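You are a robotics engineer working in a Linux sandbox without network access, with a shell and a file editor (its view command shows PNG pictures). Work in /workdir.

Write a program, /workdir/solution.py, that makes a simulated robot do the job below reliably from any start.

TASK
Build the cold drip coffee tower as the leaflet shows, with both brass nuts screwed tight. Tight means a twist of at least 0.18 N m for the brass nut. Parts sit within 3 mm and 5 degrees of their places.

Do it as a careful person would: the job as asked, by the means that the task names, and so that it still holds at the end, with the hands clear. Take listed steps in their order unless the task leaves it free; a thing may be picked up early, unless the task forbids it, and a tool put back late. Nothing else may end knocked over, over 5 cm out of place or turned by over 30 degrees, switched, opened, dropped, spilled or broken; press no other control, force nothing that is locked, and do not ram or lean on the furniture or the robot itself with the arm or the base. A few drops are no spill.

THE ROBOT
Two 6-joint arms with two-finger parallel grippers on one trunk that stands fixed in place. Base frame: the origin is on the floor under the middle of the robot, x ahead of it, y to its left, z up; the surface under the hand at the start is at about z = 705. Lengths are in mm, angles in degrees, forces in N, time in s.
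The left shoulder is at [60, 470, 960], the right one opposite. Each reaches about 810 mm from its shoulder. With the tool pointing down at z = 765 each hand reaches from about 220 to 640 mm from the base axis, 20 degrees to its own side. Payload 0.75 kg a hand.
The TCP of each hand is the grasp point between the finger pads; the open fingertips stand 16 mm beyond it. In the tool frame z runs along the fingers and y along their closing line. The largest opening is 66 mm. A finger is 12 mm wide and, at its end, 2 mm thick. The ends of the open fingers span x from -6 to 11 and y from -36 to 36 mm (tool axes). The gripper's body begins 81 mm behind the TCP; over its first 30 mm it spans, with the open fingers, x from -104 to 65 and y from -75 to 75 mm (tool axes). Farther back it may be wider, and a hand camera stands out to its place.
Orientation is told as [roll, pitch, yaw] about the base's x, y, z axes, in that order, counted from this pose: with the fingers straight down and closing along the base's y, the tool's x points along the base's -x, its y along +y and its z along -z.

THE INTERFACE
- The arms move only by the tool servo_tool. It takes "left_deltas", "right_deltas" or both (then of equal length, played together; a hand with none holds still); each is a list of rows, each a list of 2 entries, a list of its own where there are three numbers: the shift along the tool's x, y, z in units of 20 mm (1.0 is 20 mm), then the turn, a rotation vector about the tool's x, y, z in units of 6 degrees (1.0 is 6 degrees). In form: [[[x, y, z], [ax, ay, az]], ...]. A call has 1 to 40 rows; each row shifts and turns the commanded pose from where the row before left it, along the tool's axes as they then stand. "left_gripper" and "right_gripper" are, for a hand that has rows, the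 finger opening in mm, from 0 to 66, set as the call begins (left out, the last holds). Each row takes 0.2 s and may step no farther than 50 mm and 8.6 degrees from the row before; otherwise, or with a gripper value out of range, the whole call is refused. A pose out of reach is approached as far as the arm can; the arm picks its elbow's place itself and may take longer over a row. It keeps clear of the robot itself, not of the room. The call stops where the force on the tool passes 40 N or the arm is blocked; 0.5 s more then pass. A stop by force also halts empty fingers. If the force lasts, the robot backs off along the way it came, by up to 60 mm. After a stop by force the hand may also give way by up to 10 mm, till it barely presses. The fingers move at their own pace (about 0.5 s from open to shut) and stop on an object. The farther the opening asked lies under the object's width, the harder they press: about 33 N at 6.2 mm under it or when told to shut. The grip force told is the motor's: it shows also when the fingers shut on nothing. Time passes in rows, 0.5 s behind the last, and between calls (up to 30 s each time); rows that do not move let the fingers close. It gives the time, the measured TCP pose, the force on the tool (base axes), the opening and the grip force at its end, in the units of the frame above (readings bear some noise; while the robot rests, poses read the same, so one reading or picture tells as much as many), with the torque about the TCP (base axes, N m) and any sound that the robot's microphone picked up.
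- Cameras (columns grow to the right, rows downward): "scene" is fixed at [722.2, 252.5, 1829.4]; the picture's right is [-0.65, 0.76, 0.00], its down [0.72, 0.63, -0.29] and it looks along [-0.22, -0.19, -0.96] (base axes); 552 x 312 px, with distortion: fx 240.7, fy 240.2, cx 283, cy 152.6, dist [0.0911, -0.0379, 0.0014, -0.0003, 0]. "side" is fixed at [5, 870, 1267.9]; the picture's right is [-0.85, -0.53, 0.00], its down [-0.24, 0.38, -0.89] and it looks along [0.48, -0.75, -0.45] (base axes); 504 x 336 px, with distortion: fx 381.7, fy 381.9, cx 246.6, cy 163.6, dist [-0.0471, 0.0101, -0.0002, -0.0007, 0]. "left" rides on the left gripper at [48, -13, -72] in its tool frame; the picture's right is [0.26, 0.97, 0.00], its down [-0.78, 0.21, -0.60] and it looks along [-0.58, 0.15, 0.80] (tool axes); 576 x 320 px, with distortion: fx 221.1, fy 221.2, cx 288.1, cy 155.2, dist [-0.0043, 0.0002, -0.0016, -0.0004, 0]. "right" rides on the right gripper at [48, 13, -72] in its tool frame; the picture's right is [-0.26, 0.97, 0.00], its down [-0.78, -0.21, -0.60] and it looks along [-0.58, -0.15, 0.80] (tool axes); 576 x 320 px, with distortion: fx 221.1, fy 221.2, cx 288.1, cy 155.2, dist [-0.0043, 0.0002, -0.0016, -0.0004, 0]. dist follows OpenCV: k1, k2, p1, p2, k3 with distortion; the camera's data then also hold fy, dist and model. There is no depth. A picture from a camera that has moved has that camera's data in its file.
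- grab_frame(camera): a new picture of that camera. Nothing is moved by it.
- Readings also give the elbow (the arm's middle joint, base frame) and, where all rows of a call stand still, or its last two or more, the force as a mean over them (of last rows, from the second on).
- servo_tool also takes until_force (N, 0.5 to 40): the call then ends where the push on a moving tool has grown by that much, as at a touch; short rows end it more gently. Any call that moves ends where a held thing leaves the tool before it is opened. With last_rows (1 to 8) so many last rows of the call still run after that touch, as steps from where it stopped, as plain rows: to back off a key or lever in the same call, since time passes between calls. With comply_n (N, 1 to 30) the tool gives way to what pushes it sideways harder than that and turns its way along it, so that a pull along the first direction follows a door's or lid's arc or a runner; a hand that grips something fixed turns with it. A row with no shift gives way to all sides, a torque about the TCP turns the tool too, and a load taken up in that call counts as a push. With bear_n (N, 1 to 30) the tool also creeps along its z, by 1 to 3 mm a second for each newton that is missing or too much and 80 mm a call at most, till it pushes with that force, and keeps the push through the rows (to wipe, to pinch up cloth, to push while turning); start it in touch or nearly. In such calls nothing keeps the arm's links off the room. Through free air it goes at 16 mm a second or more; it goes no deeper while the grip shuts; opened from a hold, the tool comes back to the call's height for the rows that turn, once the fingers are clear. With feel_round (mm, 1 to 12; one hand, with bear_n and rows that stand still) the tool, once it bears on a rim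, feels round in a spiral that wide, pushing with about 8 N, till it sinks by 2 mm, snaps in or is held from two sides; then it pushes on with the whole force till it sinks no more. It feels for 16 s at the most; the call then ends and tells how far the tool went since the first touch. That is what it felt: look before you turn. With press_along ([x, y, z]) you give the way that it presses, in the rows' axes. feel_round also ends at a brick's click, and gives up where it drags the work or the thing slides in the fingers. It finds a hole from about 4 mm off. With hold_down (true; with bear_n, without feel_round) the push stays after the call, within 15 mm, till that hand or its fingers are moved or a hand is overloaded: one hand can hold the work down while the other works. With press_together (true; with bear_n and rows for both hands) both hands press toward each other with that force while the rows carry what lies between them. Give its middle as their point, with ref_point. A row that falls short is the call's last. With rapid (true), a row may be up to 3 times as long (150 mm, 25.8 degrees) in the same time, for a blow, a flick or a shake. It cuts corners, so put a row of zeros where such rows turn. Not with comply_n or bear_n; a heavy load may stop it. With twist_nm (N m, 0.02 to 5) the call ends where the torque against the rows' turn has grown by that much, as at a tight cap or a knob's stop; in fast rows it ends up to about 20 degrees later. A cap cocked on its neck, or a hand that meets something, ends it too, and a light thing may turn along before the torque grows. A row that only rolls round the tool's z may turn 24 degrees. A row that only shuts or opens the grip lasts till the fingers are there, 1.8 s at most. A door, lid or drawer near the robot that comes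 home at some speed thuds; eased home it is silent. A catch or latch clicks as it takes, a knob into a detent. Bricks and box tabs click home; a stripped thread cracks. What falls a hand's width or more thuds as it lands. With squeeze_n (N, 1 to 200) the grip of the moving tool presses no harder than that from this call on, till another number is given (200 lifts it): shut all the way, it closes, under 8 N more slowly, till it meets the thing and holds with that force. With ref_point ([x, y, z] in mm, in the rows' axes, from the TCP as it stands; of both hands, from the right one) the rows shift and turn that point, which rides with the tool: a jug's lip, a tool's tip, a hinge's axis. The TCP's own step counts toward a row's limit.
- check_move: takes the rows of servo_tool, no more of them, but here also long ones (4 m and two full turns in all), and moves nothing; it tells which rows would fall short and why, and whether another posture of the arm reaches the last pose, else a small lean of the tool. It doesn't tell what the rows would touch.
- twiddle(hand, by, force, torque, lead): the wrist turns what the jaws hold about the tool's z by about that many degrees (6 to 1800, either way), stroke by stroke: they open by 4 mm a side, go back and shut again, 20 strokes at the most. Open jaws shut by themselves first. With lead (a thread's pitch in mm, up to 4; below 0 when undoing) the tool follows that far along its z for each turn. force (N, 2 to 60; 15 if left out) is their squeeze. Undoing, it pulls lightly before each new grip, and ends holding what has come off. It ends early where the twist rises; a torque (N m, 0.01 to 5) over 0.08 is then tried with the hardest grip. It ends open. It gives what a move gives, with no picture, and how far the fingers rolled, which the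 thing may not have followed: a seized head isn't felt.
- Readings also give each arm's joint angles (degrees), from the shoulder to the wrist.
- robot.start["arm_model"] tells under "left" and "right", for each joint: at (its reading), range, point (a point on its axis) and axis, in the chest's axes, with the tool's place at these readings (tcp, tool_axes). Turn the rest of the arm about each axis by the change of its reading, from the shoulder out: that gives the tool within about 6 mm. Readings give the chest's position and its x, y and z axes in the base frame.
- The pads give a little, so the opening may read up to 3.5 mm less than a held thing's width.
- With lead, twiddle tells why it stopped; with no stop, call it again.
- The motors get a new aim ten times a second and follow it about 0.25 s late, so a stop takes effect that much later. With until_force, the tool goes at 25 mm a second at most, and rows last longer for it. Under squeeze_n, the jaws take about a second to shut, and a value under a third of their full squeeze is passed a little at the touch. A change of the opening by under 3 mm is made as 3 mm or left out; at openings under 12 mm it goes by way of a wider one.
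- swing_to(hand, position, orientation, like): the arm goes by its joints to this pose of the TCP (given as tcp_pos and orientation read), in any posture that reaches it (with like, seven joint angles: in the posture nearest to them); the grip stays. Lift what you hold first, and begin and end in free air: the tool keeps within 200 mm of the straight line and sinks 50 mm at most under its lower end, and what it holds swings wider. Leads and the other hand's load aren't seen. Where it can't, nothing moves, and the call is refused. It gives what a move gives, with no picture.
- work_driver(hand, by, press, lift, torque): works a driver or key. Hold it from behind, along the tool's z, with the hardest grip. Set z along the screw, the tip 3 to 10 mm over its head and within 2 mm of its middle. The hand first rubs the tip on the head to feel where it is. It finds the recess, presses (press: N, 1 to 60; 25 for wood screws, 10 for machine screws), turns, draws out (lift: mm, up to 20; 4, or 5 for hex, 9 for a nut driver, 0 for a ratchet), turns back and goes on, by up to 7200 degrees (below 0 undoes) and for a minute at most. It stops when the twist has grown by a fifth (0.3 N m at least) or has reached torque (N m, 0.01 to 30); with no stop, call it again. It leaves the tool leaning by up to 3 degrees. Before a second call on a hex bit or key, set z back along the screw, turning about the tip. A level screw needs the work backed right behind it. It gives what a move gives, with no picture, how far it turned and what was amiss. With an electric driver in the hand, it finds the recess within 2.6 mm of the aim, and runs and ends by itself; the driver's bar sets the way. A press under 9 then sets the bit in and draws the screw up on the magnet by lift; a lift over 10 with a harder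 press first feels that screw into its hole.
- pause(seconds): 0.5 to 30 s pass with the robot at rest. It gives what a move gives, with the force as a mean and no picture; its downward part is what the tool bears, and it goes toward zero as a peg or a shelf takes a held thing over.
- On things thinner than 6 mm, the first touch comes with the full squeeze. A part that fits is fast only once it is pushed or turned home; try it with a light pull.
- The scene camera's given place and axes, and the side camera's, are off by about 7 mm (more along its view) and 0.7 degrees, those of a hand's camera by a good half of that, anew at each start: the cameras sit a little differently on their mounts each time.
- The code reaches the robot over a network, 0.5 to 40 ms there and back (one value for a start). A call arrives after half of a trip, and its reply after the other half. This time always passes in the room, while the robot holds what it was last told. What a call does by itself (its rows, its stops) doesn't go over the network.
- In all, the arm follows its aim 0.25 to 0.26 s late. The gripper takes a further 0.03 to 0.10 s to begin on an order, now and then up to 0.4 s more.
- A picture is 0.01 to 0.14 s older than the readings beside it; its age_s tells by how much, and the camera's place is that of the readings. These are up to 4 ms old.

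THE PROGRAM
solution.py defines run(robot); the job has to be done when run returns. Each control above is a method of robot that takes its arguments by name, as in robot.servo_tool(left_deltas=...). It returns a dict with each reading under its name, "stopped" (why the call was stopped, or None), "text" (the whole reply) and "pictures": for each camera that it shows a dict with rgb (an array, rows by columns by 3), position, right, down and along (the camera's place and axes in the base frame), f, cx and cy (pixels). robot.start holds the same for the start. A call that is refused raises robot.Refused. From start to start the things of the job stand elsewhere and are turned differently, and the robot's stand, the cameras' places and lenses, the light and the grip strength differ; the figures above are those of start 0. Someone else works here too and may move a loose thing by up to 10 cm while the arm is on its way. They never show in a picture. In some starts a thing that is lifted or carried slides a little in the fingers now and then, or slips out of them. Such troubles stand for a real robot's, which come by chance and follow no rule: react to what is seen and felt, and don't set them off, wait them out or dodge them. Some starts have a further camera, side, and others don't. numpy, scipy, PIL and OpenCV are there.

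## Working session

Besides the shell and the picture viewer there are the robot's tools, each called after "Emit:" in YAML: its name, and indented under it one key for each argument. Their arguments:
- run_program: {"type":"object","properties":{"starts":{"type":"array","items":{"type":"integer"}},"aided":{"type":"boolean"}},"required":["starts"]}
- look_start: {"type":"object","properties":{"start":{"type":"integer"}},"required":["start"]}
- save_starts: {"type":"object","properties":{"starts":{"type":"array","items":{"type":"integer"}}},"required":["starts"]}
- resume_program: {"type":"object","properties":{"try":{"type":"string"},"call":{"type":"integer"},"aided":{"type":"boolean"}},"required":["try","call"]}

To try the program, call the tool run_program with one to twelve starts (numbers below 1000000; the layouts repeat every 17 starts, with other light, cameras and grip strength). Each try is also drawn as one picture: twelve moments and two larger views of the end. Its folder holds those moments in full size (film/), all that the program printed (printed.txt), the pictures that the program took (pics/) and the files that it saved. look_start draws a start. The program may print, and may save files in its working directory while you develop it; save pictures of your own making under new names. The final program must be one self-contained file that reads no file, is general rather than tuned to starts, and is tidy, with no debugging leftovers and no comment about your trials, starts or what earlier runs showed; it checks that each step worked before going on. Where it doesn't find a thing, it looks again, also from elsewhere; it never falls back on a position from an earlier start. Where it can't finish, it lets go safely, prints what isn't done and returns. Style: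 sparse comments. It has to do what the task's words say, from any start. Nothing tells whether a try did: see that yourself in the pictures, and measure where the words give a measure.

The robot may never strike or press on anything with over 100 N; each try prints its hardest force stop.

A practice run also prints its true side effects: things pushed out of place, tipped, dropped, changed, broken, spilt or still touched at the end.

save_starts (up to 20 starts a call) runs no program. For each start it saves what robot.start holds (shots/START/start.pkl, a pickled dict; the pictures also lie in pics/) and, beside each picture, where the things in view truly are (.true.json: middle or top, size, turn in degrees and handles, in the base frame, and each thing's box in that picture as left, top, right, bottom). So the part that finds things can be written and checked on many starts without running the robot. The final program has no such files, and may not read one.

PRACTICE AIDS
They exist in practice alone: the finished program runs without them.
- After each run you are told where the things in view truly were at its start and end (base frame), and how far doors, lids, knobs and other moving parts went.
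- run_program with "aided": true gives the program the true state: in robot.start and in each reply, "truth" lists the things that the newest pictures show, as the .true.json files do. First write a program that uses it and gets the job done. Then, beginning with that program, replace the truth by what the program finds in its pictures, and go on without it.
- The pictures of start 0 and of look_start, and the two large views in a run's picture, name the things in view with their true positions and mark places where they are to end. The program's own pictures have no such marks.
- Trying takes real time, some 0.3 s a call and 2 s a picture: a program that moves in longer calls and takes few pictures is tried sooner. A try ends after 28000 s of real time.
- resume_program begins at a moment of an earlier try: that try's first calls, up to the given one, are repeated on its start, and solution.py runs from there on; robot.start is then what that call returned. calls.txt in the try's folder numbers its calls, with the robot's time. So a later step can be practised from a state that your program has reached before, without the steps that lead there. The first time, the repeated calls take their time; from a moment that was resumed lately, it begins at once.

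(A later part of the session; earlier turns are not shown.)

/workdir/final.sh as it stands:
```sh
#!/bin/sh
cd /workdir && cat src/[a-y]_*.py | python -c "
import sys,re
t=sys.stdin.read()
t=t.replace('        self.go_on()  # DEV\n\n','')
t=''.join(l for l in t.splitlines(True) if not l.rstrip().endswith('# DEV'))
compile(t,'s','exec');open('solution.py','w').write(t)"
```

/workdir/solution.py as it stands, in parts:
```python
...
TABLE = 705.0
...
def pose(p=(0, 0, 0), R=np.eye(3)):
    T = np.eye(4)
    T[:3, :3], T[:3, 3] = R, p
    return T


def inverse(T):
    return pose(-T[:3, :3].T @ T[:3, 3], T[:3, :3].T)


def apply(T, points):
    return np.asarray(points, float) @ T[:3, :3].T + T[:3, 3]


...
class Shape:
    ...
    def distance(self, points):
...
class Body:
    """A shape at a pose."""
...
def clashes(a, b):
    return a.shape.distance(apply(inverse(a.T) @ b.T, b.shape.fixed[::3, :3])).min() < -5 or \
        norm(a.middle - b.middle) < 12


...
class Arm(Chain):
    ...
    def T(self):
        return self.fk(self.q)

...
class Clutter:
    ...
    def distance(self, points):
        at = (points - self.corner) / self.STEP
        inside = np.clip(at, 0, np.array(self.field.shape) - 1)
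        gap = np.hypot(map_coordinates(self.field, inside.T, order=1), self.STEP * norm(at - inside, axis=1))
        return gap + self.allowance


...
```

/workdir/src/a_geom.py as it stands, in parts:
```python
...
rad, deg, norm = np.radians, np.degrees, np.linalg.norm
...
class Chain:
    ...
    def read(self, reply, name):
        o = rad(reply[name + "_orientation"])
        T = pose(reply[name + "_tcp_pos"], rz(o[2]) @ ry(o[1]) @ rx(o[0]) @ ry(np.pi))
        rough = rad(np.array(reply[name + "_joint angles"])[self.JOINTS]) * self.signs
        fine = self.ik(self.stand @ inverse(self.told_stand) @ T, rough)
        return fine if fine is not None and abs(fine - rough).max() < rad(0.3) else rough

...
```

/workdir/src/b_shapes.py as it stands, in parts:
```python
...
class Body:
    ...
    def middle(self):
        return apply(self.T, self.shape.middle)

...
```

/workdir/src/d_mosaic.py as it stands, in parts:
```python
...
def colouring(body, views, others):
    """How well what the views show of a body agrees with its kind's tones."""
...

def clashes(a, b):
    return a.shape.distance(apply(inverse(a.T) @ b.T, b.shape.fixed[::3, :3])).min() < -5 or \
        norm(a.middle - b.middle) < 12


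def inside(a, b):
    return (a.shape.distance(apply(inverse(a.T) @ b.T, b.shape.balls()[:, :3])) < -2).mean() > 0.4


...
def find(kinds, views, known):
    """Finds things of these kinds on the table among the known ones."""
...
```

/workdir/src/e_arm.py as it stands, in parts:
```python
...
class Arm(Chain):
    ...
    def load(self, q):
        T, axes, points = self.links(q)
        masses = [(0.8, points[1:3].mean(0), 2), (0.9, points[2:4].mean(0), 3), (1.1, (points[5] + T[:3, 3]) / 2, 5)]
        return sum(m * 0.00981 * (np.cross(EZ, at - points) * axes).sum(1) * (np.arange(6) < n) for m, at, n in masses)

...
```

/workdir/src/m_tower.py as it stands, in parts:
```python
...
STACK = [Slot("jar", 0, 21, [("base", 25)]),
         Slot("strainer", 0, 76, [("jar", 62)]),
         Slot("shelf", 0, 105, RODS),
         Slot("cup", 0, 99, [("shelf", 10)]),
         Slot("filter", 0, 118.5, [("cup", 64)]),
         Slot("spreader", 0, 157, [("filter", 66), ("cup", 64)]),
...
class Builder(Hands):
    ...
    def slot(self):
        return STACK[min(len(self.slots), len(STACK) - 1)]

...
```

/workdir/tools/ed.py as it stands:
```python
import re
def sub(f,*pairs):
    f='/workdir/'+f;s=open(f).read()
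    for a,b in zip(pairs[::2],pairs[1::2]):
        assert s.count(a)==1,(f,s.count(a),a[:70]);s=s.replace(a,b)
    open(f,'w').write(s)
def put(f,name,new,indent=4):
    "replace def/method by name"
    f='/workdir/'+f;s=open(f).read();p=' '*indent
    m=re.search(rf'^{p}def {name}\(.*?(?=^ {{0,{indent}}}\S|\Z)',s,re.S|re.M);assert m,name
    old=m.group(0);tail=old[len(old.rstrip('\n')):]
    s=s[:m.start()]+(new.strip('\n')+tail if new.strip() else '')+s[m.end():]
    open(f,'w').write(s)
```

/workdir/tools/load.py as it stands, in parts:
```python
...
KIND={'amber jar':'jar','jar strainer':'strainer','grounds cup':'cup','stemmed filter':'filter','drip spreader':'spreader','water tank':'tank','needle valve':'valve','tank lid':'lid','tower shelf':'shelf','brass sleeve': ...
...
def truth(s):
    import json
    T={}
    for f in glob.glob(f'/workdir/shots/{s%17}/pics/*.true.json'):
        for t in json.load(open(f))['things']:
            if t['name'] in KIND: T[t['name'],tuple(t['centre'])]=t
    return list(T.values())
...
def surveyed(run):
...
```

```bash
cd /workdir && sed -n 1,300p src/m_tower.py
```

```text
# ---------------------------------------------------------------- building the tower

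Slot = collections.namedtuple("Slot", "kind x z gates")

# Where each part's foot sits on the base, and the openings (receiver, height on it) that it has to pass.
RODS = [("base", 223)]
STACK = [Slot("jar", 0, 21, [("base", 25)]),
         Slot("strainer", 0, 76, [("jar", 62)]),
         Slot("shelf", 0, 105, RODS),
         Slot("cup", 0, 99, [("shelf", 10)]),
         Slot("filter", 0, 118.5, [("cup", 64)]),
         Slot("spreader", 0, 157, [("filter", 66), ("cup", 64)]),
         Slot("sleeve", ROD, 115, RODS),
         Slot("sleeve", -ROD, 115, RODS),
         Slot("shelf", 0, 199, RODS),
         Slot("nut", ROD, 216, RODS),
         Slot("nut", -ROD, 216, RODS),
         Slot("tank", 0, 195, [("shelf", 10)]),
         Slot("valve", 0, 190, [("tank", 17)]),
         Slot("lid", 0, 263.3, [("valve", 100), ("tank", 74)])]
NUT_SEAT, STROKE = 209.0, rad(300)
# A nut is tight once it has borne the first of these twists in one stroke, the second in two, and so on.
TWISTS = 0.25, 0.22, 0.2, 0.18


class Builder(Hands):
    """Stacks the parts on the base."""

    def __init__(self, robot):
        super().__init__(robot)
        self.tower, self.slots, self.watcher = [], [], None
        self.goal, self.laid, self.setbacks, self.twists = None, None, 0, []

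    def receiver(self, gate):
        return [b for b in self.tower if b.kind == gate[0]][-1]

    def mouth(self, slot, k, like=None):
        """The part's pose when its foot is level with a gate, turned as nearly like the given pose as fits."""
        R, gate = self.tower[0].T[:3, :3], slot.gates[k]
        if like is not None and slot.kind == "shelf":
            R = R @ rz(np.pi * (like[:3, 0] @ R[:, 0] < 0))
        elif like is not None:
            R = turn_onto(like[:3, 2], R[:, 2]) @ like[:3, :3]
        return pose(apply(self.receiver(gate).T, (slot.x, 0, gate[1])), R)

    def seat(self, slot, like=None):
        T = self.mouth(slot, -1, like)
        return T @ pose((0, 0, slot.z - (inverse(self.tower[0].T) @ T)[2, 3]))

    def above(self, slot, like=None):
        receiver, height = self.receiver(slot.gates[0]), slot.gates[0][1]
        rim = 0 if receiver.kind == "base" else receiver.shape.height - height
        return shifted(self.mouth(slot, 0, like), (rim + 22) * EZ)

    def stations(self, slot, like=None):
        low, high = self.seat(slot, like), self.above(slot, like)
        return [shifted(low, (high - low)[:3, 3] * k) for k in np.linspace(0, 1, 2 + int((high - low)[2, 3] / 50))]

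    def level(self):
        """Stands the tower's model upright on the table again and draws its parts toward their seats."""
        base = self.tower[0]
        level = pose(base.middle, turn_onto(base.T[:3, 2], EZ)) @ pose(-base.middle) @ base.T
        level[2, 3] = TABLE
        for part, slot in zip(self.tower[1:], self.slots):
            T = inverse(base.T) @ part.T
            R = rz(np.pi * (T[0, 0] < 0)) if part.kind == "shelf" else levelled(T)[:3, :3]
            part.T = level @ nudged(T, 0.4 * difference(pose((slot.x, 0, slot.z), R), T))
        base.T = level

    def fit_held(self, arm, loose, views, reach):
        """Fits the held part to the views, also as if it had slid in the fingers."""
        part, start, trials = arm.held, arm.held.T, []
        slides = [-down * EZ for down in np.arange(0, max(part.shape.height - inverse(arm.hold)[2, 3], 0) + 15, 8)]
        slides += [along * start[:3, 0] for along in (-18, -9, 9, 18) if part.kind == "shelf"]
        for slide in slides:
            part.T = shifted(start, slide)
            fit([loose(part)], views, self.things, reach, views)
            doubt = 10 * slide.any() + (4 * not_brass(part, views[0]) if part.kind == "sleeve" else 0)
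            trials.append((part.seen * (part.score - 0.4) - doubt, part.T))
        part.T = max(trials, key=lambda t: t[0])[1]
        say("    slid", (part.T - start)[:3, 3], [round(t[0]) for t in trials]) if part.T is not trials[0][1] else 0  # DEV

    def measure(self, arm, part, loose, reach=14):
        """Fits tower and part to new pictures, in the arm's own frame; tells whether both were found."""
        own = arm.look()
        views, tower, others = [own], self.tower, self.things
        on_base = inverse(tower[0].T) @ part.T
        self.level()
        part.T = arm.T @ arm.hold if arm.held is part else tower[0].T @ on_base
        if self.watcher is not None:
            side = self.watcher.look()
            side.hidden = hand_solids(arm)
            fit([freedom(tower, (3, 3, 1.5), (0.3, 0.3, 1))], [side], others, 10, [side])
            seen_from = inverse(tower[0].T) @ side.T
            views.append(side)
        fit([freedom(tower, (2, 2, 1.5), (0.4, 0.4, 0.6))], [own], others, 14, [own])
        if self.watcher is not None:
            side.T = tower[0].T @ seen_from
        if arm.held is part:
            self.fit_held(arm, loose, views, reach)
        else:
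            part.T = tower[0].T @ on_base
            fit([loose(part)], views, others, reach, views)
        play = [freedom([b], (0.7, 0.7, 0.2), (0.4, 0.4, 0.4 * (b.kind == "shelf"))) for b in tower[1:]]
        fit([freedom(tower, (1.5, 1.5, 1), (0.3, 0.3, 0.4)), loose(part)] + play, views, others, 4, [own])
        found = sum(b.score * b.seen for b in tower) / (sum(b.seen for b in tower) + 1)
        found = found > 0.45 and part.score > 0.35
        if found and arm.held is part:
            arm.hold = inverse(arm.T) @ part.T
        say("    measured", round(sum(b.score * b.seen for b in tower) / (sum(b.seen for b in tower) + 1), 2), round(part.score, 2), part.seen)  # DEV
        keep(views, tower + [part], others)  # DEV
        return found

    def gauge(self, arm):
        """Measures how the held part lies to the tower, also after it has slid in the fingers."""
        axes, pinch = arm.T[:3, :3], apply(arm.T, PINCH)
        for wide in (1, 2.5):
            play = (2.5 * wide, 1.2, 2.5 * wide), (1.5, 4 * wide, 1.2 * wide)
            if self.measure(arm, arm.held, lambda part: freedom([part], *play, axes, pinch), int(14 * wide)):
                return
        raise Trouble(f"the {arm.held.kind} or the tower is not to be seen")

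    def thread(self, arm, slot, k):
        """Lowers the held part through a gate."""
        part = arm.held
        depth = min(7.0, (self.mouth(slot, k) - self.seat(slot))[2, 3] + 2)
        lever = ROD if part.kind == "shelf" else min(part.shape.tubes[0, 1], 12)

        def goal(height):
            return shifted(self.mouth(slot, k, arm.T @ arm.hold), height * EZ) @ inverse(arm.hold)

        def miss():
            self.gauge(arm)
            x = difference(part.T, self.mouth(slot, k, part.T))
            say("    off gate", x[:3], deg(x[3:]))  # DEV
            return x

        for attempt in range(8):
            for again in range(4 if k == 0 else 1):
                if k == 0:
                    arm.sink(goal(6))
                else:
                    arm.line(goal(3), 6)
                x = miss()
                if norm(x[:2]) + ROD * abs(x[5]) < 0.8 + 0.25 * again and norm(x[3:5]) < rad(1.5 + 0.5 * again):
                    break
            arm.advance(-(x[2] + depth) * EZ)
            for radii in ((2, 3), (3, 4.5), ()):
                x = miss()
                sunk = x[2] + lever * norm(x[3:5]) < min(0.6 * attempt - 2.2, -1)
                if sunk and norm(x[:2]) < 4 + 0.5 * attempt:
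                    return
                if sunk or not radii or norm(x[3:5]) > rad(15):
                    break
                say("    stir", radii)  # DEV
                arm.stir(goal(-depth), radii)
            arm.line(shifted(arm.T, (7 + max(-x[2], 0)) * EZ), 5)
            if norm(x[3:5]) > rad(15):
                self.goal = None
                raise Trouble(f"the {part.kind} has turned in the fingers")
        raise Trouble(f"the {part.kind} does not go in")

    def lower(self, arm, slot):
        """Brings the threaded part down to its seat, or as near as the hand can; it slides the rest by itself."""
        part, before = arm.held, np.inf
        for _ in range(5):
            x = difference(part.T, self.seat(slot, part.T))
            say("    off seat", x[:3], deg(x[3:]))  # DEV
            if norm(x[:2]) > 7:
                raise Trouble(f"the {part.kind} comes down beside its seat")
            if x[2] < 1.5 or x[2] > before - 0.8:
                return
            if x[2] > 12:
                arm.line(self.seat(slot, part.T) @ inverse(arm.hold), 6)
            else:
                arm.advance(-(x[2] + 0.5) * EZ)
            before = x[2]
            self.gauge(arm)

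    def bring(self, arm, slot):
        """Carries the held part over its slot and has the other hand watch."""
        part = arm.held
        self.travel(arm, arm.reach(self.above(slot, self.goal) @ inverse(arm.hold)))
        part.T = arm.T @ arm.hold
        postures = [arm.q, arm.reach(self.seat(slot, part.T) @ inverse(arm.hold))]
        r = 6 if part.kind == "shelf" else part.shape.tubes[:, 1].max() + 2
        ring = [r * rz(a)[:, 0] + [x, 0, 0] for a in np.arange(6) * 1.05 for x in ((-ROD, ROD) if r == 6 else (0,))]
        points = np.vstack([apply(shifted(T, z * EZ), ring) for T, z in (
            (self.above(slot), 4), (self.above(slot), -20), (self.above(slot), -40), (self.seat(slot), 12),
            (self.above(slot), 0.5 * part.shape.height))])
        landmarks = np.vstack([apply(b.T, b.shape.fixed[::40, :3]) for b in self.tower[-4:]])
        self.watcher = self.post(arm, points, landmarks, postures, 200.0 if slot.kind == "shelf" else 160.0)
        self.gauge(arm)
        postures = [arm.ik(T @ inverse(arm.hold)) for T in self.stations(slot, part.T)]
        palm = hand_balls(arm.opening, arm.side)[2 * len(FINGER):]
        say("    palm room", self.room(arm, postures, palm, self.obstacles(), False).min()) if all(q is not None for q in postures) else 0  # DEV
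        if any(q is None for q in postures) or self.room(arm, postures, palm, self.obstacles(), False).min() < 0:
            self.goal = None
            raise Trouble(f"the {part.kind} is held so that the hand cannot take it to its seat")

    def dismiss(self):
        if self.watcher is not None:
            self.park(self.watcher)
        self.watcher = None

    def over_slot(self, part, slot):
        """How far a part at its slot has to rise to be free of the tower."""
        x = difference(self.above(slot), part.T)
        return max(x[2], 0) if norm(x[:2]) < 30 else 0

    def fetch(self, slot):
        """Picks up a part for the slot, after setting it down in a handier pose if need be; gives the arm."""
        goals = self.stations(slot)
        for _ in range(4):
            loose = [b for b in self.things if b.kind == slot.kind and b not in self.tower]
            plan = max((self.planner(b, styles(b.kind)[0])(goals) for b in loose), key=lambda p: p.merit)
            say(f"  {slot.kind} plan", plan.merit, plan.arm and plan.arm.name, plan.part.middle, deg(plan.part.tilt), plan.arm and plan.grasp[:3, 3], plan.arm and deg(angle(plan.grasp[:3, 2], -EZ)))  # DEV
            detour = self.rearrangement(plan.part, goals) if plan.merit < len(self.tried) else None
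            if detour is None and plan.merit < 0:
                # The clutter's map errs on the safe side; and the part may lie otherwise than it seemed.
                self.clutter.allowance = min(self.clutter.allowance + 5, 15)
                self.lost.append(plan.part)
                break
            say("  detour", detour and (detour.merit, detour.arm.name, detour.goal[:3, 3], detour.goal[:3, 2], deg(angle(detour.grasp[:3, 2], -EZ)))) if detour else 0  # DEV
            self.goal = None if detour else plan.goal
            self.pick(detour or plan, max(45, self.over_slot(plan.part, slot)))
            self.setbacks = 0
            if detour is None:
                return plan.arm
            self.set_down(detour.arm, detour.goal)
            self.tried = []
            self.regain()
        raise Trouble(f"no grasp takes the {slot.kind} to the tower")

    def seated(self, part, slot):
        x = difference(part.T, self.seat(slot, part.T))
        say("    placed", x[:3], deg(x[3:]))  # DEV
        return norm(x[:2]) < 4.5 and -10 < x[2] < 3 and norm(x[3:]) < rad(5)

    def lay(self, slot):
        """Puts a part on its seat, lets it go and looks whether it has stayed there."""
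        arm = next((arm for arm in self.arms if arm.held is not None), None) or self.fetch(slot)
        part = arm.held
        self.bring(arm, slot)
        for k in range(len(slot.gates)):
            self.thread(arm, slot, k)
        self.lower(arm, slot)
        self.release(arm)
        self.lost.append(part)
        for up in (22, 10):
            arm.line(shifted(arm.T, up * EZ), 8, rest=2)
            part.T = self.seat(slot, part.T)
            found = self.measure(arm, part, lambda b: freedom([b], (1.8, 1.8, 2.5), (2.5, 2.5, 0.5)))
            if found and self.seated(part, slot):
                self.laid = self.lost.pop()
                arm.line(shifted(arm.T, 25 * EZ))
                return
        raise Trouble(f"the {part.kind} does not sit right")

    def install(self, slot):
        if self.laid is None:
            self.lay(slot)
            self.dismiss()
        if slot.kind == "nut":
            self.screw(self.laid)
            slot = slot._replace(z=NUT_SEAT)
        self.tower.append(self.laid)
        self.slots.append(slot)
        self.laid, self.tried, self.twists, self.clutter.allowance = None, [], [], 0.0
        self.level()

    # ------------------------------------------------------------ getting over troubles

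    def resight(self):
        """Finds the tower again, wherever near it has been pushed."""
        base, parts = self.tower[0], self.tower + [self.laid] * (self.laid is not None)
        views = self.look_at(base.middle + 0.5 * max(b.middle[2] - TABLE for b in parts) * EZ)
        others = [b for b in self.obstacles(*parts) if b in self.things]
        on_base, start, trials = [inverse(base.T) @ b.T for b in parts], base.T, []

        def put(T):
            for body, local in zip(parts, on_base):
                body.T = T @ local

        for turn in rad(np.arange(-30, 31, 3)):
            put(start @ spin(turn))
            merit, offset = sweep(parts, views, others, lattice(114, 3))
            trials.append((merit, shifted(base.T, offset)))
        put(max(trials, key=lambda t: t[0])[1])
        score = fit([freedom(parts, (4, 4, 1), (0.2, 0.2, 2))], views, others, 12)
        say("  resight", score, difference(base.T, start)[:3], deg(difference(base.T, start)[5]), [round(b.score, 2) for b in parts])  # DEV
        keep(views, parts, others)  # DEV
        if score < 0.4:
            put(start)
            raise Trouble("the tower is not to be seen")
        self.level()

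    @property
```

```bash
cd /workdir && sed -n 300,560p src/m_tower.py; cat src/y_run.py
```

```text
    @property
    def slot(self):
        return STACK[min(len(self.slots), len(STACK) - 1)]

    def back_off(self, arm):
        """Takes a hand away from whatever it touches; a threaded part is let go, as it might drag the tower along."""
        arm.anchor()
        part = arm.held
        if part is not None:
            arm.send([], 4)
            part.T = arm.T @ arm.hold
            x = difference(part.T, self.mouth(self.slot, 0))
            if abs(arm.opening + 1.2 - arm.style.width) > 5 or norm(x[:2]) < 5 and x[2] < -5:
                say("  lost from the hand", part.kind, arm.opening, part.middle)  # DEV
                arm.held = None
                self.lost.append(part)
            else:
                arm.line(shifted(arm.T, self.over_slot(part, self.slot) * EZ), 8)
        if arm.held is None and not arm.parked:
            # Fingers that are shut on nothing may stand in a hole.
            if arm.opening > 3:
                arm.grip(min(OPEN, arm.opening + 22 if part is None else arm.style.opening))
            away = shifted(arm.T @ pose((0, 0, -25)), 15 * EZ)
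            if arm.ik(away) is not None:
                arm.line(away)

    def regain(self):
        """Finds the parts that are not where they were known to be, also on the tower."""
        while self.lost:
            part, slot, floors = self.lost[-1], self.slot, []
            if norm((part.T - self.tower[0].T)[:2, 3]) < 200:
                tops = [s.z + SHAPES[s.kind].height for s in self.slots if s.kind == "shelf" or s is self.slots[-1]]
                gates = [self.mouth(slot, k)[2, 3] - TABLE for k in range(len(slot.gates))]
                for z in [slot.z, 25] + tops + gates:
                    if all(abs(TABLE + z - 3 - floor) > 7 for floor in floors):
                        floors.append(TABLE + z - 3)
            self.find_again(part, floors)
            self.lost = [b for b in self.lost if b is not part]
            if self.seated(part, slot):
                self.laid = part

    def recover(self):
        """Frees the hands after a step has failed and looks how things stand; a hold that fails again is given up."""
        self.watcher, self.setbacks = None, self.setbacks + 1
        at_tower = any(norm((arm.T - self.tower[0].T)[:2, 3]) < 160 for arm in self.arms)
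        for arm in self.arms:
            self.back_off(arm)
        if at_tower:
            self.resight()
        for arm in self.arms:
            if arm.held is not None and (self.setbacks > 2 or self.goal is None):
                self.put_aside(arm)
        self.regain()

    def persist(self, step, *args):
        for attempt in range(9):
            try:
                if attempt:
                    self.recover()
                return step(*args)
            except MISHAPS as trouble:
                reason = trouble
                troubled(self, trouble)  # DEV
        raise reason

    def build(self):
        self.survey()
        self.take_stock(["board", "board", "base"] + [slot.kind for slot in STACK])
        self.tower = [b for b in self.things if b.kind == "base"]
        self.level()
        checkpoint(self, "stock")  # DEV
        self.persist(self.draw_near)
        checkpoint(self, "near")  # DEV
        self.go_on()  # DEV

    def go_on(self):  # DEV
        for slot in STACK[len(self.slots):]:
            self.persist(self.install, slot)
            checkpoint(self, str(len(self.slots)))  # DEV
        for arm in self.arms:
            self.park(arm)

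    def give_up(self):
        """Puts back what a hand holds and takes both hands away."""
        for arm in self.arms:
            with contextlib.suppress(*MISHAPS):
                self.back_off(arm)
                if arm.held is not None:
                    self.put_aside(arm)
        for arm in self.arms:
            with contextlib.suppress(*MISHAPS):
                self.park(arm)

    # ------------------------------------------------------------ screwing the nuts

    def around(self, arm, nut, up=0.0):
        """The upright tool on the nut's axis, wound back for a stroke."""
        T = pose(nut.T[:3, 3] + (19 + up) * EZ, ry(np.pi))
        return T @ spin(-STROKE / 2 - arm.reach(T)[5])

    def way_left(self, arm, nut):
        """Looks how high the nut still stands over the shelf."""
        if not self.measure(arm, nut, lambda nut: freedom([nut], (0.5, 0.5, 1.2), (0.5, 0.5, 0))):
            if self.setbacks > 1:
                self.laid, self.lost = None, [nut]
            raise Trouble("the nut is not to be seen on its rod")
        return (inverse(self.tower[0].T) @ nut.T)[2, 3] - NUT_SEAT

    def tighten(self, arm, idle, step):
        """Turns the gripped nut till it stalls in the pads or the stroke ends; gives the most twist that it bore."""
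        twists, turned, width = [], 0.0, arm.opening
        while twists or turned < STROKE - rad(45):
            if not twists:
                start = arm.T
            turn = rad(10) if twists else step
            twist, turned = arm.roll(turn, 2) - idle, turned + turn
            say("      twist", deg(turned), twist, arm.opening, (arm.T - start)[:2, 3])  # DEV
            if twists or twist > 0.09:
                twists.append(twist)
                slipping = abs(arm.opening - width) > 1 or norm((arm.T - start)[:2, 3]) > 2.5
                if slipping or twist > 0.33 or twists[0] + 0.1 * len(twists) > 0.47:
                    break
        return max(twists, default=0.0)

    def screw(self, nut):
        """Runs a nut that sits on its rod down to the shelf and tightens it."""
        arm = min(self.arms, key=lambda arm: norm(arm.shoulder - nut.middle))
        self.park(self.other(arm))
        arm.grip(44, 4)
        self.travel(arm, arm.reach(self.around(arm, nut, 25)))
        idle = []
        for stroke in range(18):
            left = self.way_left(arm, nut)
            off = difference(arm.T, self.around(arm, nut))[:3]
            say("    stroke", stroke, left, off)  # DEV
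            if norm(off[:2]) > 2.5 or abs(off[2]) > 4:
                arm.sink(self.around(arm, nut), 0.8)
                arm.relax()
            else:
                arm.send([shifted(arm.aim, -off * [0.6, 0.6, 0.8])])
            arm.grip(0, 6, squeeze_n=200)
            if abs(arm.opening - 28) > 2.5:
                raise Trouble("the fingers missed the nut")
            if left > 3.5 and stroke < 4:
                idle.append(arm.roll(STROKE, 2))
            else:
                step = 10 if max(self.twists, default=0) > 0.15 else 20 if left < 2.2 else 30
                self.twists.append(self.tighten(arm, np.median(idle or [0.13]), rad(step)))
            arm.grip(44, 2)
            if any(twist > enough for twist, enough in zip(sorted(self.twists, reverse=True), TWISTS)):
                arm.line(shifted(arm.T, 20 * EZ))
                left = self.way_left(arm, nut)
                say("    tight at", left, np.array(self.twists))  # DEV
                if left > 2.5:
                    self.twists = []
                    raise Trouble("the nut jams above the shelf")
                return
            arm.roll(-STROKE / 2 - arm.q[5], 1)
        raise Trouble("the nut does not get tight")

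    # ------------------------------------------------------------ drawing the base near

    def rod_grasp(self, arm, poses):
        """The best hold on the arm's own rod with the base at all these poses, and its ease."""
        base = self.tower[0]
        x = ROD * arm.side * np.sign(base.T[1, 0])
        grasps = [pose((x, 0, 0), base.T[:3, :3].T) @ grasp(height, rad(heading) * -arm.side, rad(lean))
                  for height in (48, 65, 85) for heading in range(-30, 91, 15) for lean in (50, 58, 66)]
        least = np.full(len(grasps), 14.0)
        for T, back in [(T, 0) for T in poses] + [(poses[0], 50), (poses[-1], 35)]:
            tools = [T @ G @ pose((0, 0, -back)) for G in grasps]
            least = np.minimum(least, ease(arm, tools, 40, self.obstacles(base), Body("base", T)))
            hand = hand_balls(40, arm.side)
            across = [(apply(inverse(T) @ tool, hand[:, :3])[:, 0] * np.sign(x) - hand[:, 3]).min() for tool in tools]
            least = np.minimum(least, np.array(across) - 5)
        least -= np.array([0.03 * G[2, 3] + abs(G[0, 2]) - 2 for G in grasps])
        return grasps[least.argmax()], least.max()

    def site(self):
        """Where on the table both hands reach the tower best."""
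        base = self.tower[0]
        boards = [b for b in self.things if b.kind == "board"]
        nearest = np.mean([b.middle[0] for b in boards]) - 135 if boards else base.middle[0] - 150
        balls, bodies = base.shape.balls(), self.obstacles(base)
        balls = balls[balls[:, 2] < 23] + [0, 0, 0.1, 0]
        goals = [pose((x, y, TABLE), base.T[:3, :3]) for x in max(nearest, 345) + np.arange(0, 100, 10)
                 for y in base.T[1, 3] + np.arange(-80, 81, 10)]
        for T in sorted(goals, key=lambda T: T[0, 3] + 0.9 * abs(T[1, 3] + 15) + 0.1 * abs((T - base.T)[1, 3])):
            steps = [shifted(base.T, (T - base.T)[:3, 3] * k) for k in np.linspace(0, 1, 8)]
            room = [min(b.shape.distance(apply(inverse(b.T) @ S, balls[:, :3])).min() - 6 for b in bodies)
                    for S in steps]
            if min(room) > min(room[0] - 1, 10):
                return T
        return base.T

    def sight_base(self, arms):
        base = self.tower[0]  # DEV
        views = [arm.look() for arm in arms]
        for view, arm in zip(views, arms):
            view.hidden = hand_solids(self.other(arm))
        before = base.T  # DEV
        score = fit([freedom(self.tower, (5, 5, 1), (0.2, 0.2, 2))], views, self.things, 16)
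        say("    base", score, difference(base.T, before)[:3], deg(difference(base.T, before)[3:]))  # DEV
        keep(views, self.tower, self.things)  # DEV
        self.level()
        return score > 0.35

    def draw_near(self):
        """Slides the base by its rods to where both hands reach it."""
        base, goal = self.tower[0], self.site()
        say("  site", goal[:3, 3], "from", base.T[:3, 3])  # DEV
        if norm((goal - base.T)[:3, 3]) < 15:
            return
        path = [shifted(base.T, (goal - base.T)[:3, 3] * k) for k in np.linspace(0, 1, 4)]
        holds = [self.rod_grasp(arm, path) for arm in self.arms]
        say("  rods", [(round(m, 1), G[:3, 3], G[:3, 2]) for G, m in holds])  # DEV
        if min(merit for _, merit in holds) < 0:
            raise Trouble("the base's rods are out of reach")
        for arm, (G, _) in zip(self.arms, holds):
            arm.grip(40, 4)
            self.travel(arm, arm.reach(base.T @ G @ pose((0, 0, -50))))
        if not self.sight_base(self.arms):
            raise Trouble("the base is not where it was")
        for arm, (G, _) in zip(self.arms, holds):
            arm.glide(base.T @ G)
            arm.grip(0, 7, squeeze_n=15)
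            say("    opening", arm.opening)  # DEV
        if all(abs(arm.opening - 13) < 3 for arm in self.arms):
            way = (goal - base.T)[:3, 3]
            shares = np.linspace(0, 1, int(norm(way) / 7) + 2)
            starts = [arm.T for arm in self.arms]
            rows = {arm.name + "_deltas": arm.rows(arm.aims_through([shifted(T, way * k) for k in shares]))
                    for arm, T in zip(self.arms, starts)}
            longest = max(map(len, rows.values())) + 1
            reply = self.arms[0].call("servo_tool", **{k: r + [STILL] * (longest - len(r)) for k, r in rows.items()})
            if reply["stopped"]:
                for arm in self.arms:
                    arm.anchor()
            base.T = shifted(base.T, np.mean([(arm.T - T)[:3, 3] for arm, T in zip(self.arms, starts)], 0) * [1, 1, 0])
            say("    dragged", reply["stopped"], base.T[:3, 3])  # DEV
        for arm in self.arms:
            arm.relax()
        for arm in self.arms:
            arm.grip(40)
            arm.line(arm.T @ pose((0, 0, -35)), rest=2)
        found = self.sight_base(self.arms)
        for arm in self.arms:
            self.park(arm)
        if not found or norm((goal - base.T)[:3, 3]) > 15:
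            raise Trouble("the base did not come along")


def run(robot):
    builder = Builder(robot)
    try:
        builder.build()
    except Exception as trouble:
        builder.give_up()
        print(f"Stopped: {trouble}. Not done: " + (", ".join(s.kind for s in STACK[len(builder.slots):]) or "parking"))
```

```bash
cd /workdir && ls ck/sv_* ; ls runs | tail -40; cat > tools/tsf.py <<'EOF'
exec(open('/workdir/tools/load.py').read())
run=sys.argv[1];s=int(run.split('start')[1])
c=surveyed(run);t=time.time()
kinds=["board", "board", "base"] + [slot.kind for slot in STACK]
F=find(kinds,c.views,[])
TR=truth(s)
print(run,len(F),'of',len(kinds),round(time.time()-t),'s')
for b in F:
    d=min((norm(np.array(t['centre'])[:2]-b.middle[:2]),t['tilt']) for t in TR if KIND[t['name']]==b.kind)
    print('  ',b.kind,b.middle.round(),round(deg(b.tilt)),round(b.merit,2),'err',round(d[0],1),d[1])
EOF
(timeout 400 python tools/tsf.py 033_start51 > /tmp/a.txt 2>&1 &) ; R=$(ls runs | grep ^034 | head -1); timeout 400 python tools/tsf.py $R; sleep 5; cat /tmp/a.txt
```

```text
ck/sv_032_start33.pkl
ck/sv_032_start39.pkl
ck/sv_032_start42.pkl
ck/sv_032_start43.pkl
ck/sv_033_start51.pkl
ck/sv_033_start52.pkl
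ck/sv_033_start53.pkl
ck/sv_033_start54.pkl
ck/sv_033_start55.pkl
ck/sv_033_start63.pkl
ck/sv_033_start64.pkl
ck/sv_033_start65.pkl
032_start43
032_start44
032_start45
032_start49
032_start57
033_start51
033_start52
033_start53
033_start54
033_start55
033_start63
033_start64
033_start65
034_start70
034_start71
034_start74
034_start76
034_start77
034_start78
034_start79
034_start80
035_start100
035_start101
035_start85
035_start86
035_start89
035_start90
035_start92
035_start98
035_start99
038_start0
038_start1
038_start10
038_start13
038_start14
038_start2
038_start3
038_start5
038_start6
038_start8
034_start70 17 of 17 26 s
   board [ 493. -273.  707.] 0 1.77 err 619.8 0
   board [496. 357. 707.] 0 1.72 err 11.8 0
   base [520.  50. 815.] 0 1.73 err 9.9 0
   tank [621. 214. 741.] 0 1.55 err 11.3 0
   cup [608. 348. 745.] 0 1.44 err 12.8 0
   jar [481. 207. 740.] 11 1.58 err 10.0 11
   lid [ 341. -379.  721.] 0 1.73 err 7.3 0
   spreader [364. 461. 721.] 0 1.98 err 10.8 0
   strainer [493. 467. 722.] 0 2.0 err 12.8 0
   filter [386. 335. 747.] 0 1.74 err 10.1 0
   shelf [ 619. -274.  717.] 3 2.0 err 10.6 0
   shelf [ 531. -273.  718.] 0 1.86 err 9.1 0
   sleeve [ 454. -187.  755.] 0 1.57 err 8.9 0
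   sleeve [ 453. -303.  755.] 0 1.44 err 8.7 0
   valve [ 369. -197.  763.] 0 1.44 err 7.1 0
   nut [ 463. -376.  721.] 0 1.67 err 8.8 0
   nut [ 639. -132.  711.] 0 1.51 err 11.5 0
033_start51 17 of 17 26 s
   board [501. 304. 709.] 0 1.93 err 3.8 0
   board [ 475. -333.  708.] 0 1.85 err 638.2 0
   base [524. -12. 816.] 0 1.86 err 2.2 0
   tank [645. 137. 742.] 0 1.64 err 3.8 0
   cup [369. 391. 746.] 0 1.75 err 4.0 0
   jar [634. 234. 745.] 0 1.66 err 4.4 0
   lid [ 329. -336.  720.] 0 1.7 err 0.4 0
   spreader [517. 350. 721.] 0 1.88 err 4.0 0
   strainer [490. 441. 719.] 14 1.67 err 4.1 14
   filter [338. 285. 747.] 0 1.79 err 3.3 0
   shelf [ 595. -337.  717.] 3 1.94 err 2.5 0
   shelf [ 512. -332.  718.] 0 1.88 err 2.3 0
   sleeve [ 435. -364.  755.] 0 1.49 err 1.6 0
   sleeve [ 432. -249.  755.] 0 1.46 err 1.0 0
   valve [ 348. -261.  762.] 0 1.48 err 0.9 0
   nut [ 391. -418.  721.] 0 1.85 err 1.7 0
   nut [ 612. -191.  712.] 0 1.53 err 2.5 0
```

```bash
cd /workdir && ./final.sh && awk 'length>120{print FILENAME": "FNR": "length}' solution.py; python -m pyflakes solution.py 2>&1 | head; grep -n "DEV\|say(\|keep(\|checkpoint\|troubled" solution.py | head; diff sol_035.py solution.py | wc -l; wc solution.py
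```

```text
python3.13: No module named pyflakes
278
  2401  14851 115428 solution.py
```

```bash
cd /workdir && cat > tools/tin.py <<'EOF'
exec(open('/workdir/tools/load.py').read())
B=[Body('base',pose((400,0,TABLE)))]
for s in STACK:
    b=Body(s.kind,B[0].T@pose((s.x,0,s.z)))
    print(s.kind,[(o.kind,'in' if inside(o,b) else 'clash') for o in B if inside(o,b) or clashes(o,b)])
    B.append(b)
import glob
for run in ('034_start70','034_start77'):
  c=surveyed(run)
  out={}
  for f in sorted(glob.glob(f'runs/{run}/kept*.pkl')):
    try: n,V,Bs,O=load(f)
    except Exception as e: continue
    if len(Bs)<2 or not V: continue
    for v in V:
        if not hasattr(v.chain,'wood'): v.chain.wood=c.arms[v.chain.name=='right'].wood
    b=Bs[-1]
    out.setdefault(b.kind,[]).append(colouring(b,V,Bs[:-1]))
  print(run,{k:(round(min(v),2),round(float(np.median(v)),2)) for k,v in out.items()})
EOF
timeout 200 python tools/tin.py
python - <<'EOF'
import ast,collections,re
src=open('/workdir/solution.py').read()
t=ast.parse(src)
names=collections.Counter(re.findall(r'[A-Za-z_]\w*',src))
for n in ast.walk(t):
    if isinstance(n,(ast.FunctionDef,ast.ClassDef)) and names[n.name]<2: print('unused def',n.name)
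    if isinstance(n,ast.Name) and isinstance(n.ctx,ast.Store) and names[n.id]<2: print('unused',n.id)
    if isinstance(n,(ast.Import,ast.ImportFrom)):
        for a in n.names:
            if names[(a.asname or a.name).split('.')[0]]<2: print('unused import',a.name)
for f in ast.walk(t):
    if isinstance(f,ast.FunctionDef):
        st={n.id for n in ast.walk(f) if isinstance(n,ast.Name) and isinstance(n.ctx,ast.Store)}
        ld={n.id for n in ast.walk(f) if isinstance(n,ast.Name) and isinstance(n.ctx,ast.Load)}
        if st-ld-{'_'}: print(f.name,st-ld-{'_'})
        ar={a.arg for a in f.args.args}-ld-{'self'}
        if ar: print(f.name,'arg',ar)
# undefined globals
import builtins,symtable
g={}
exec(compile(src,'s','exec'),g)
def walk(tab):
    for s in tab.get_symbols():
        if s.is_global() and s.is_referenced() and s.get_name() not in g and not hasattr(builtins,s.get_name()): print('undefined',tab.get_name(),s.get_name())
    for c in tab.get_children(): walk(c)
walk(symtable.symtable(src,'s','exec'))
EOF
```

```text
jar []
strainer []
shelf [('base', 'clash')]
cup []
filter []
spreader []
sleeve []
sleeve []
shelf []
nut []
nut []
tank []
valve [('tank', 'clash')]
lid []
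034_start70 {'jar': (0.44, 0.44), 'strainer': (0.52, 0.6), 'shelf': (0.59, 0.79), 'cup': (0.51, 0.53), 'filter': (0.59, 0.88), 'spreader': (0.94, 0.97), 'sleeve': (0.19, 0.58), 'nut': (0.31, 0.74), 'tank': (0.53, 0.58), 'valve': (0.52, 0.7), 'lid': (0.77, 0.94)}
034_start77 {'jar': (0.41, 0.43), 'strainer': (0.47, 0.52), 'shelf': (0.66, 0.76), 'cup': (0.54, 0.58), 'filter': (0.6, 0.96), 'spreader': (0.86, 0.94), 'sleeve': (0.3, 0.51), 'nut': (0.54, 0.66), 'tank': (0.71, 0.86), 'valve': (0.4, 0.49), 'lid': (0.67, 0.92)}
undefined top x
undefined top t
undefined top z
undefined top y
```

```bash
cd /workdir && python - <<'EOF'
exec(open('tools/ed.py').read())
put('src/d_mosaic.py','clashes','''def clashes(a, b):
    """Whether two bodies cut through each other, or claim the same place on the table."""
    same = norm(a.middle - b.middle) < 12 and a.middle[2] < TABLE + 80
    return same or a.shape.distance(apply(inverse(a.T) @ b.T, b.shape.fixed[::3, :3])).min() < -5
''',indent=0)
EOF
sed -n '/^def clashes/,/^def stood_up/p' src/d_mosaic.py; timeout 100 python tools/tin.py 2>&1 | head -14; ./final.sh; cp solution.py sol_039.py
```

```text
def clashes(a, b):
    """Whether two bodies cut through each other, or claim the same place on the table."""
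    same = norm(a.middle - b.middle) < 12 and a.middle[2] < TABLE + 80
    return same or a.shape.distance(apply(inverse(a.T) @ b.T, b.shape.fixed[::3, :3])).min() < -5


def inside(a, b):
    return (a.shape.distance(apply(inverse(a.T) @ b.T, b.shape.balls()[:, :3])) < -2).mean() > 0.4


def stood_up(body, views, others):
jar []
strainer []
shelf []
cup []
filter []
spreader []
sleeve []
sleeve []
shelf []
nut []
nut []
tank []
valve []
lid []
```

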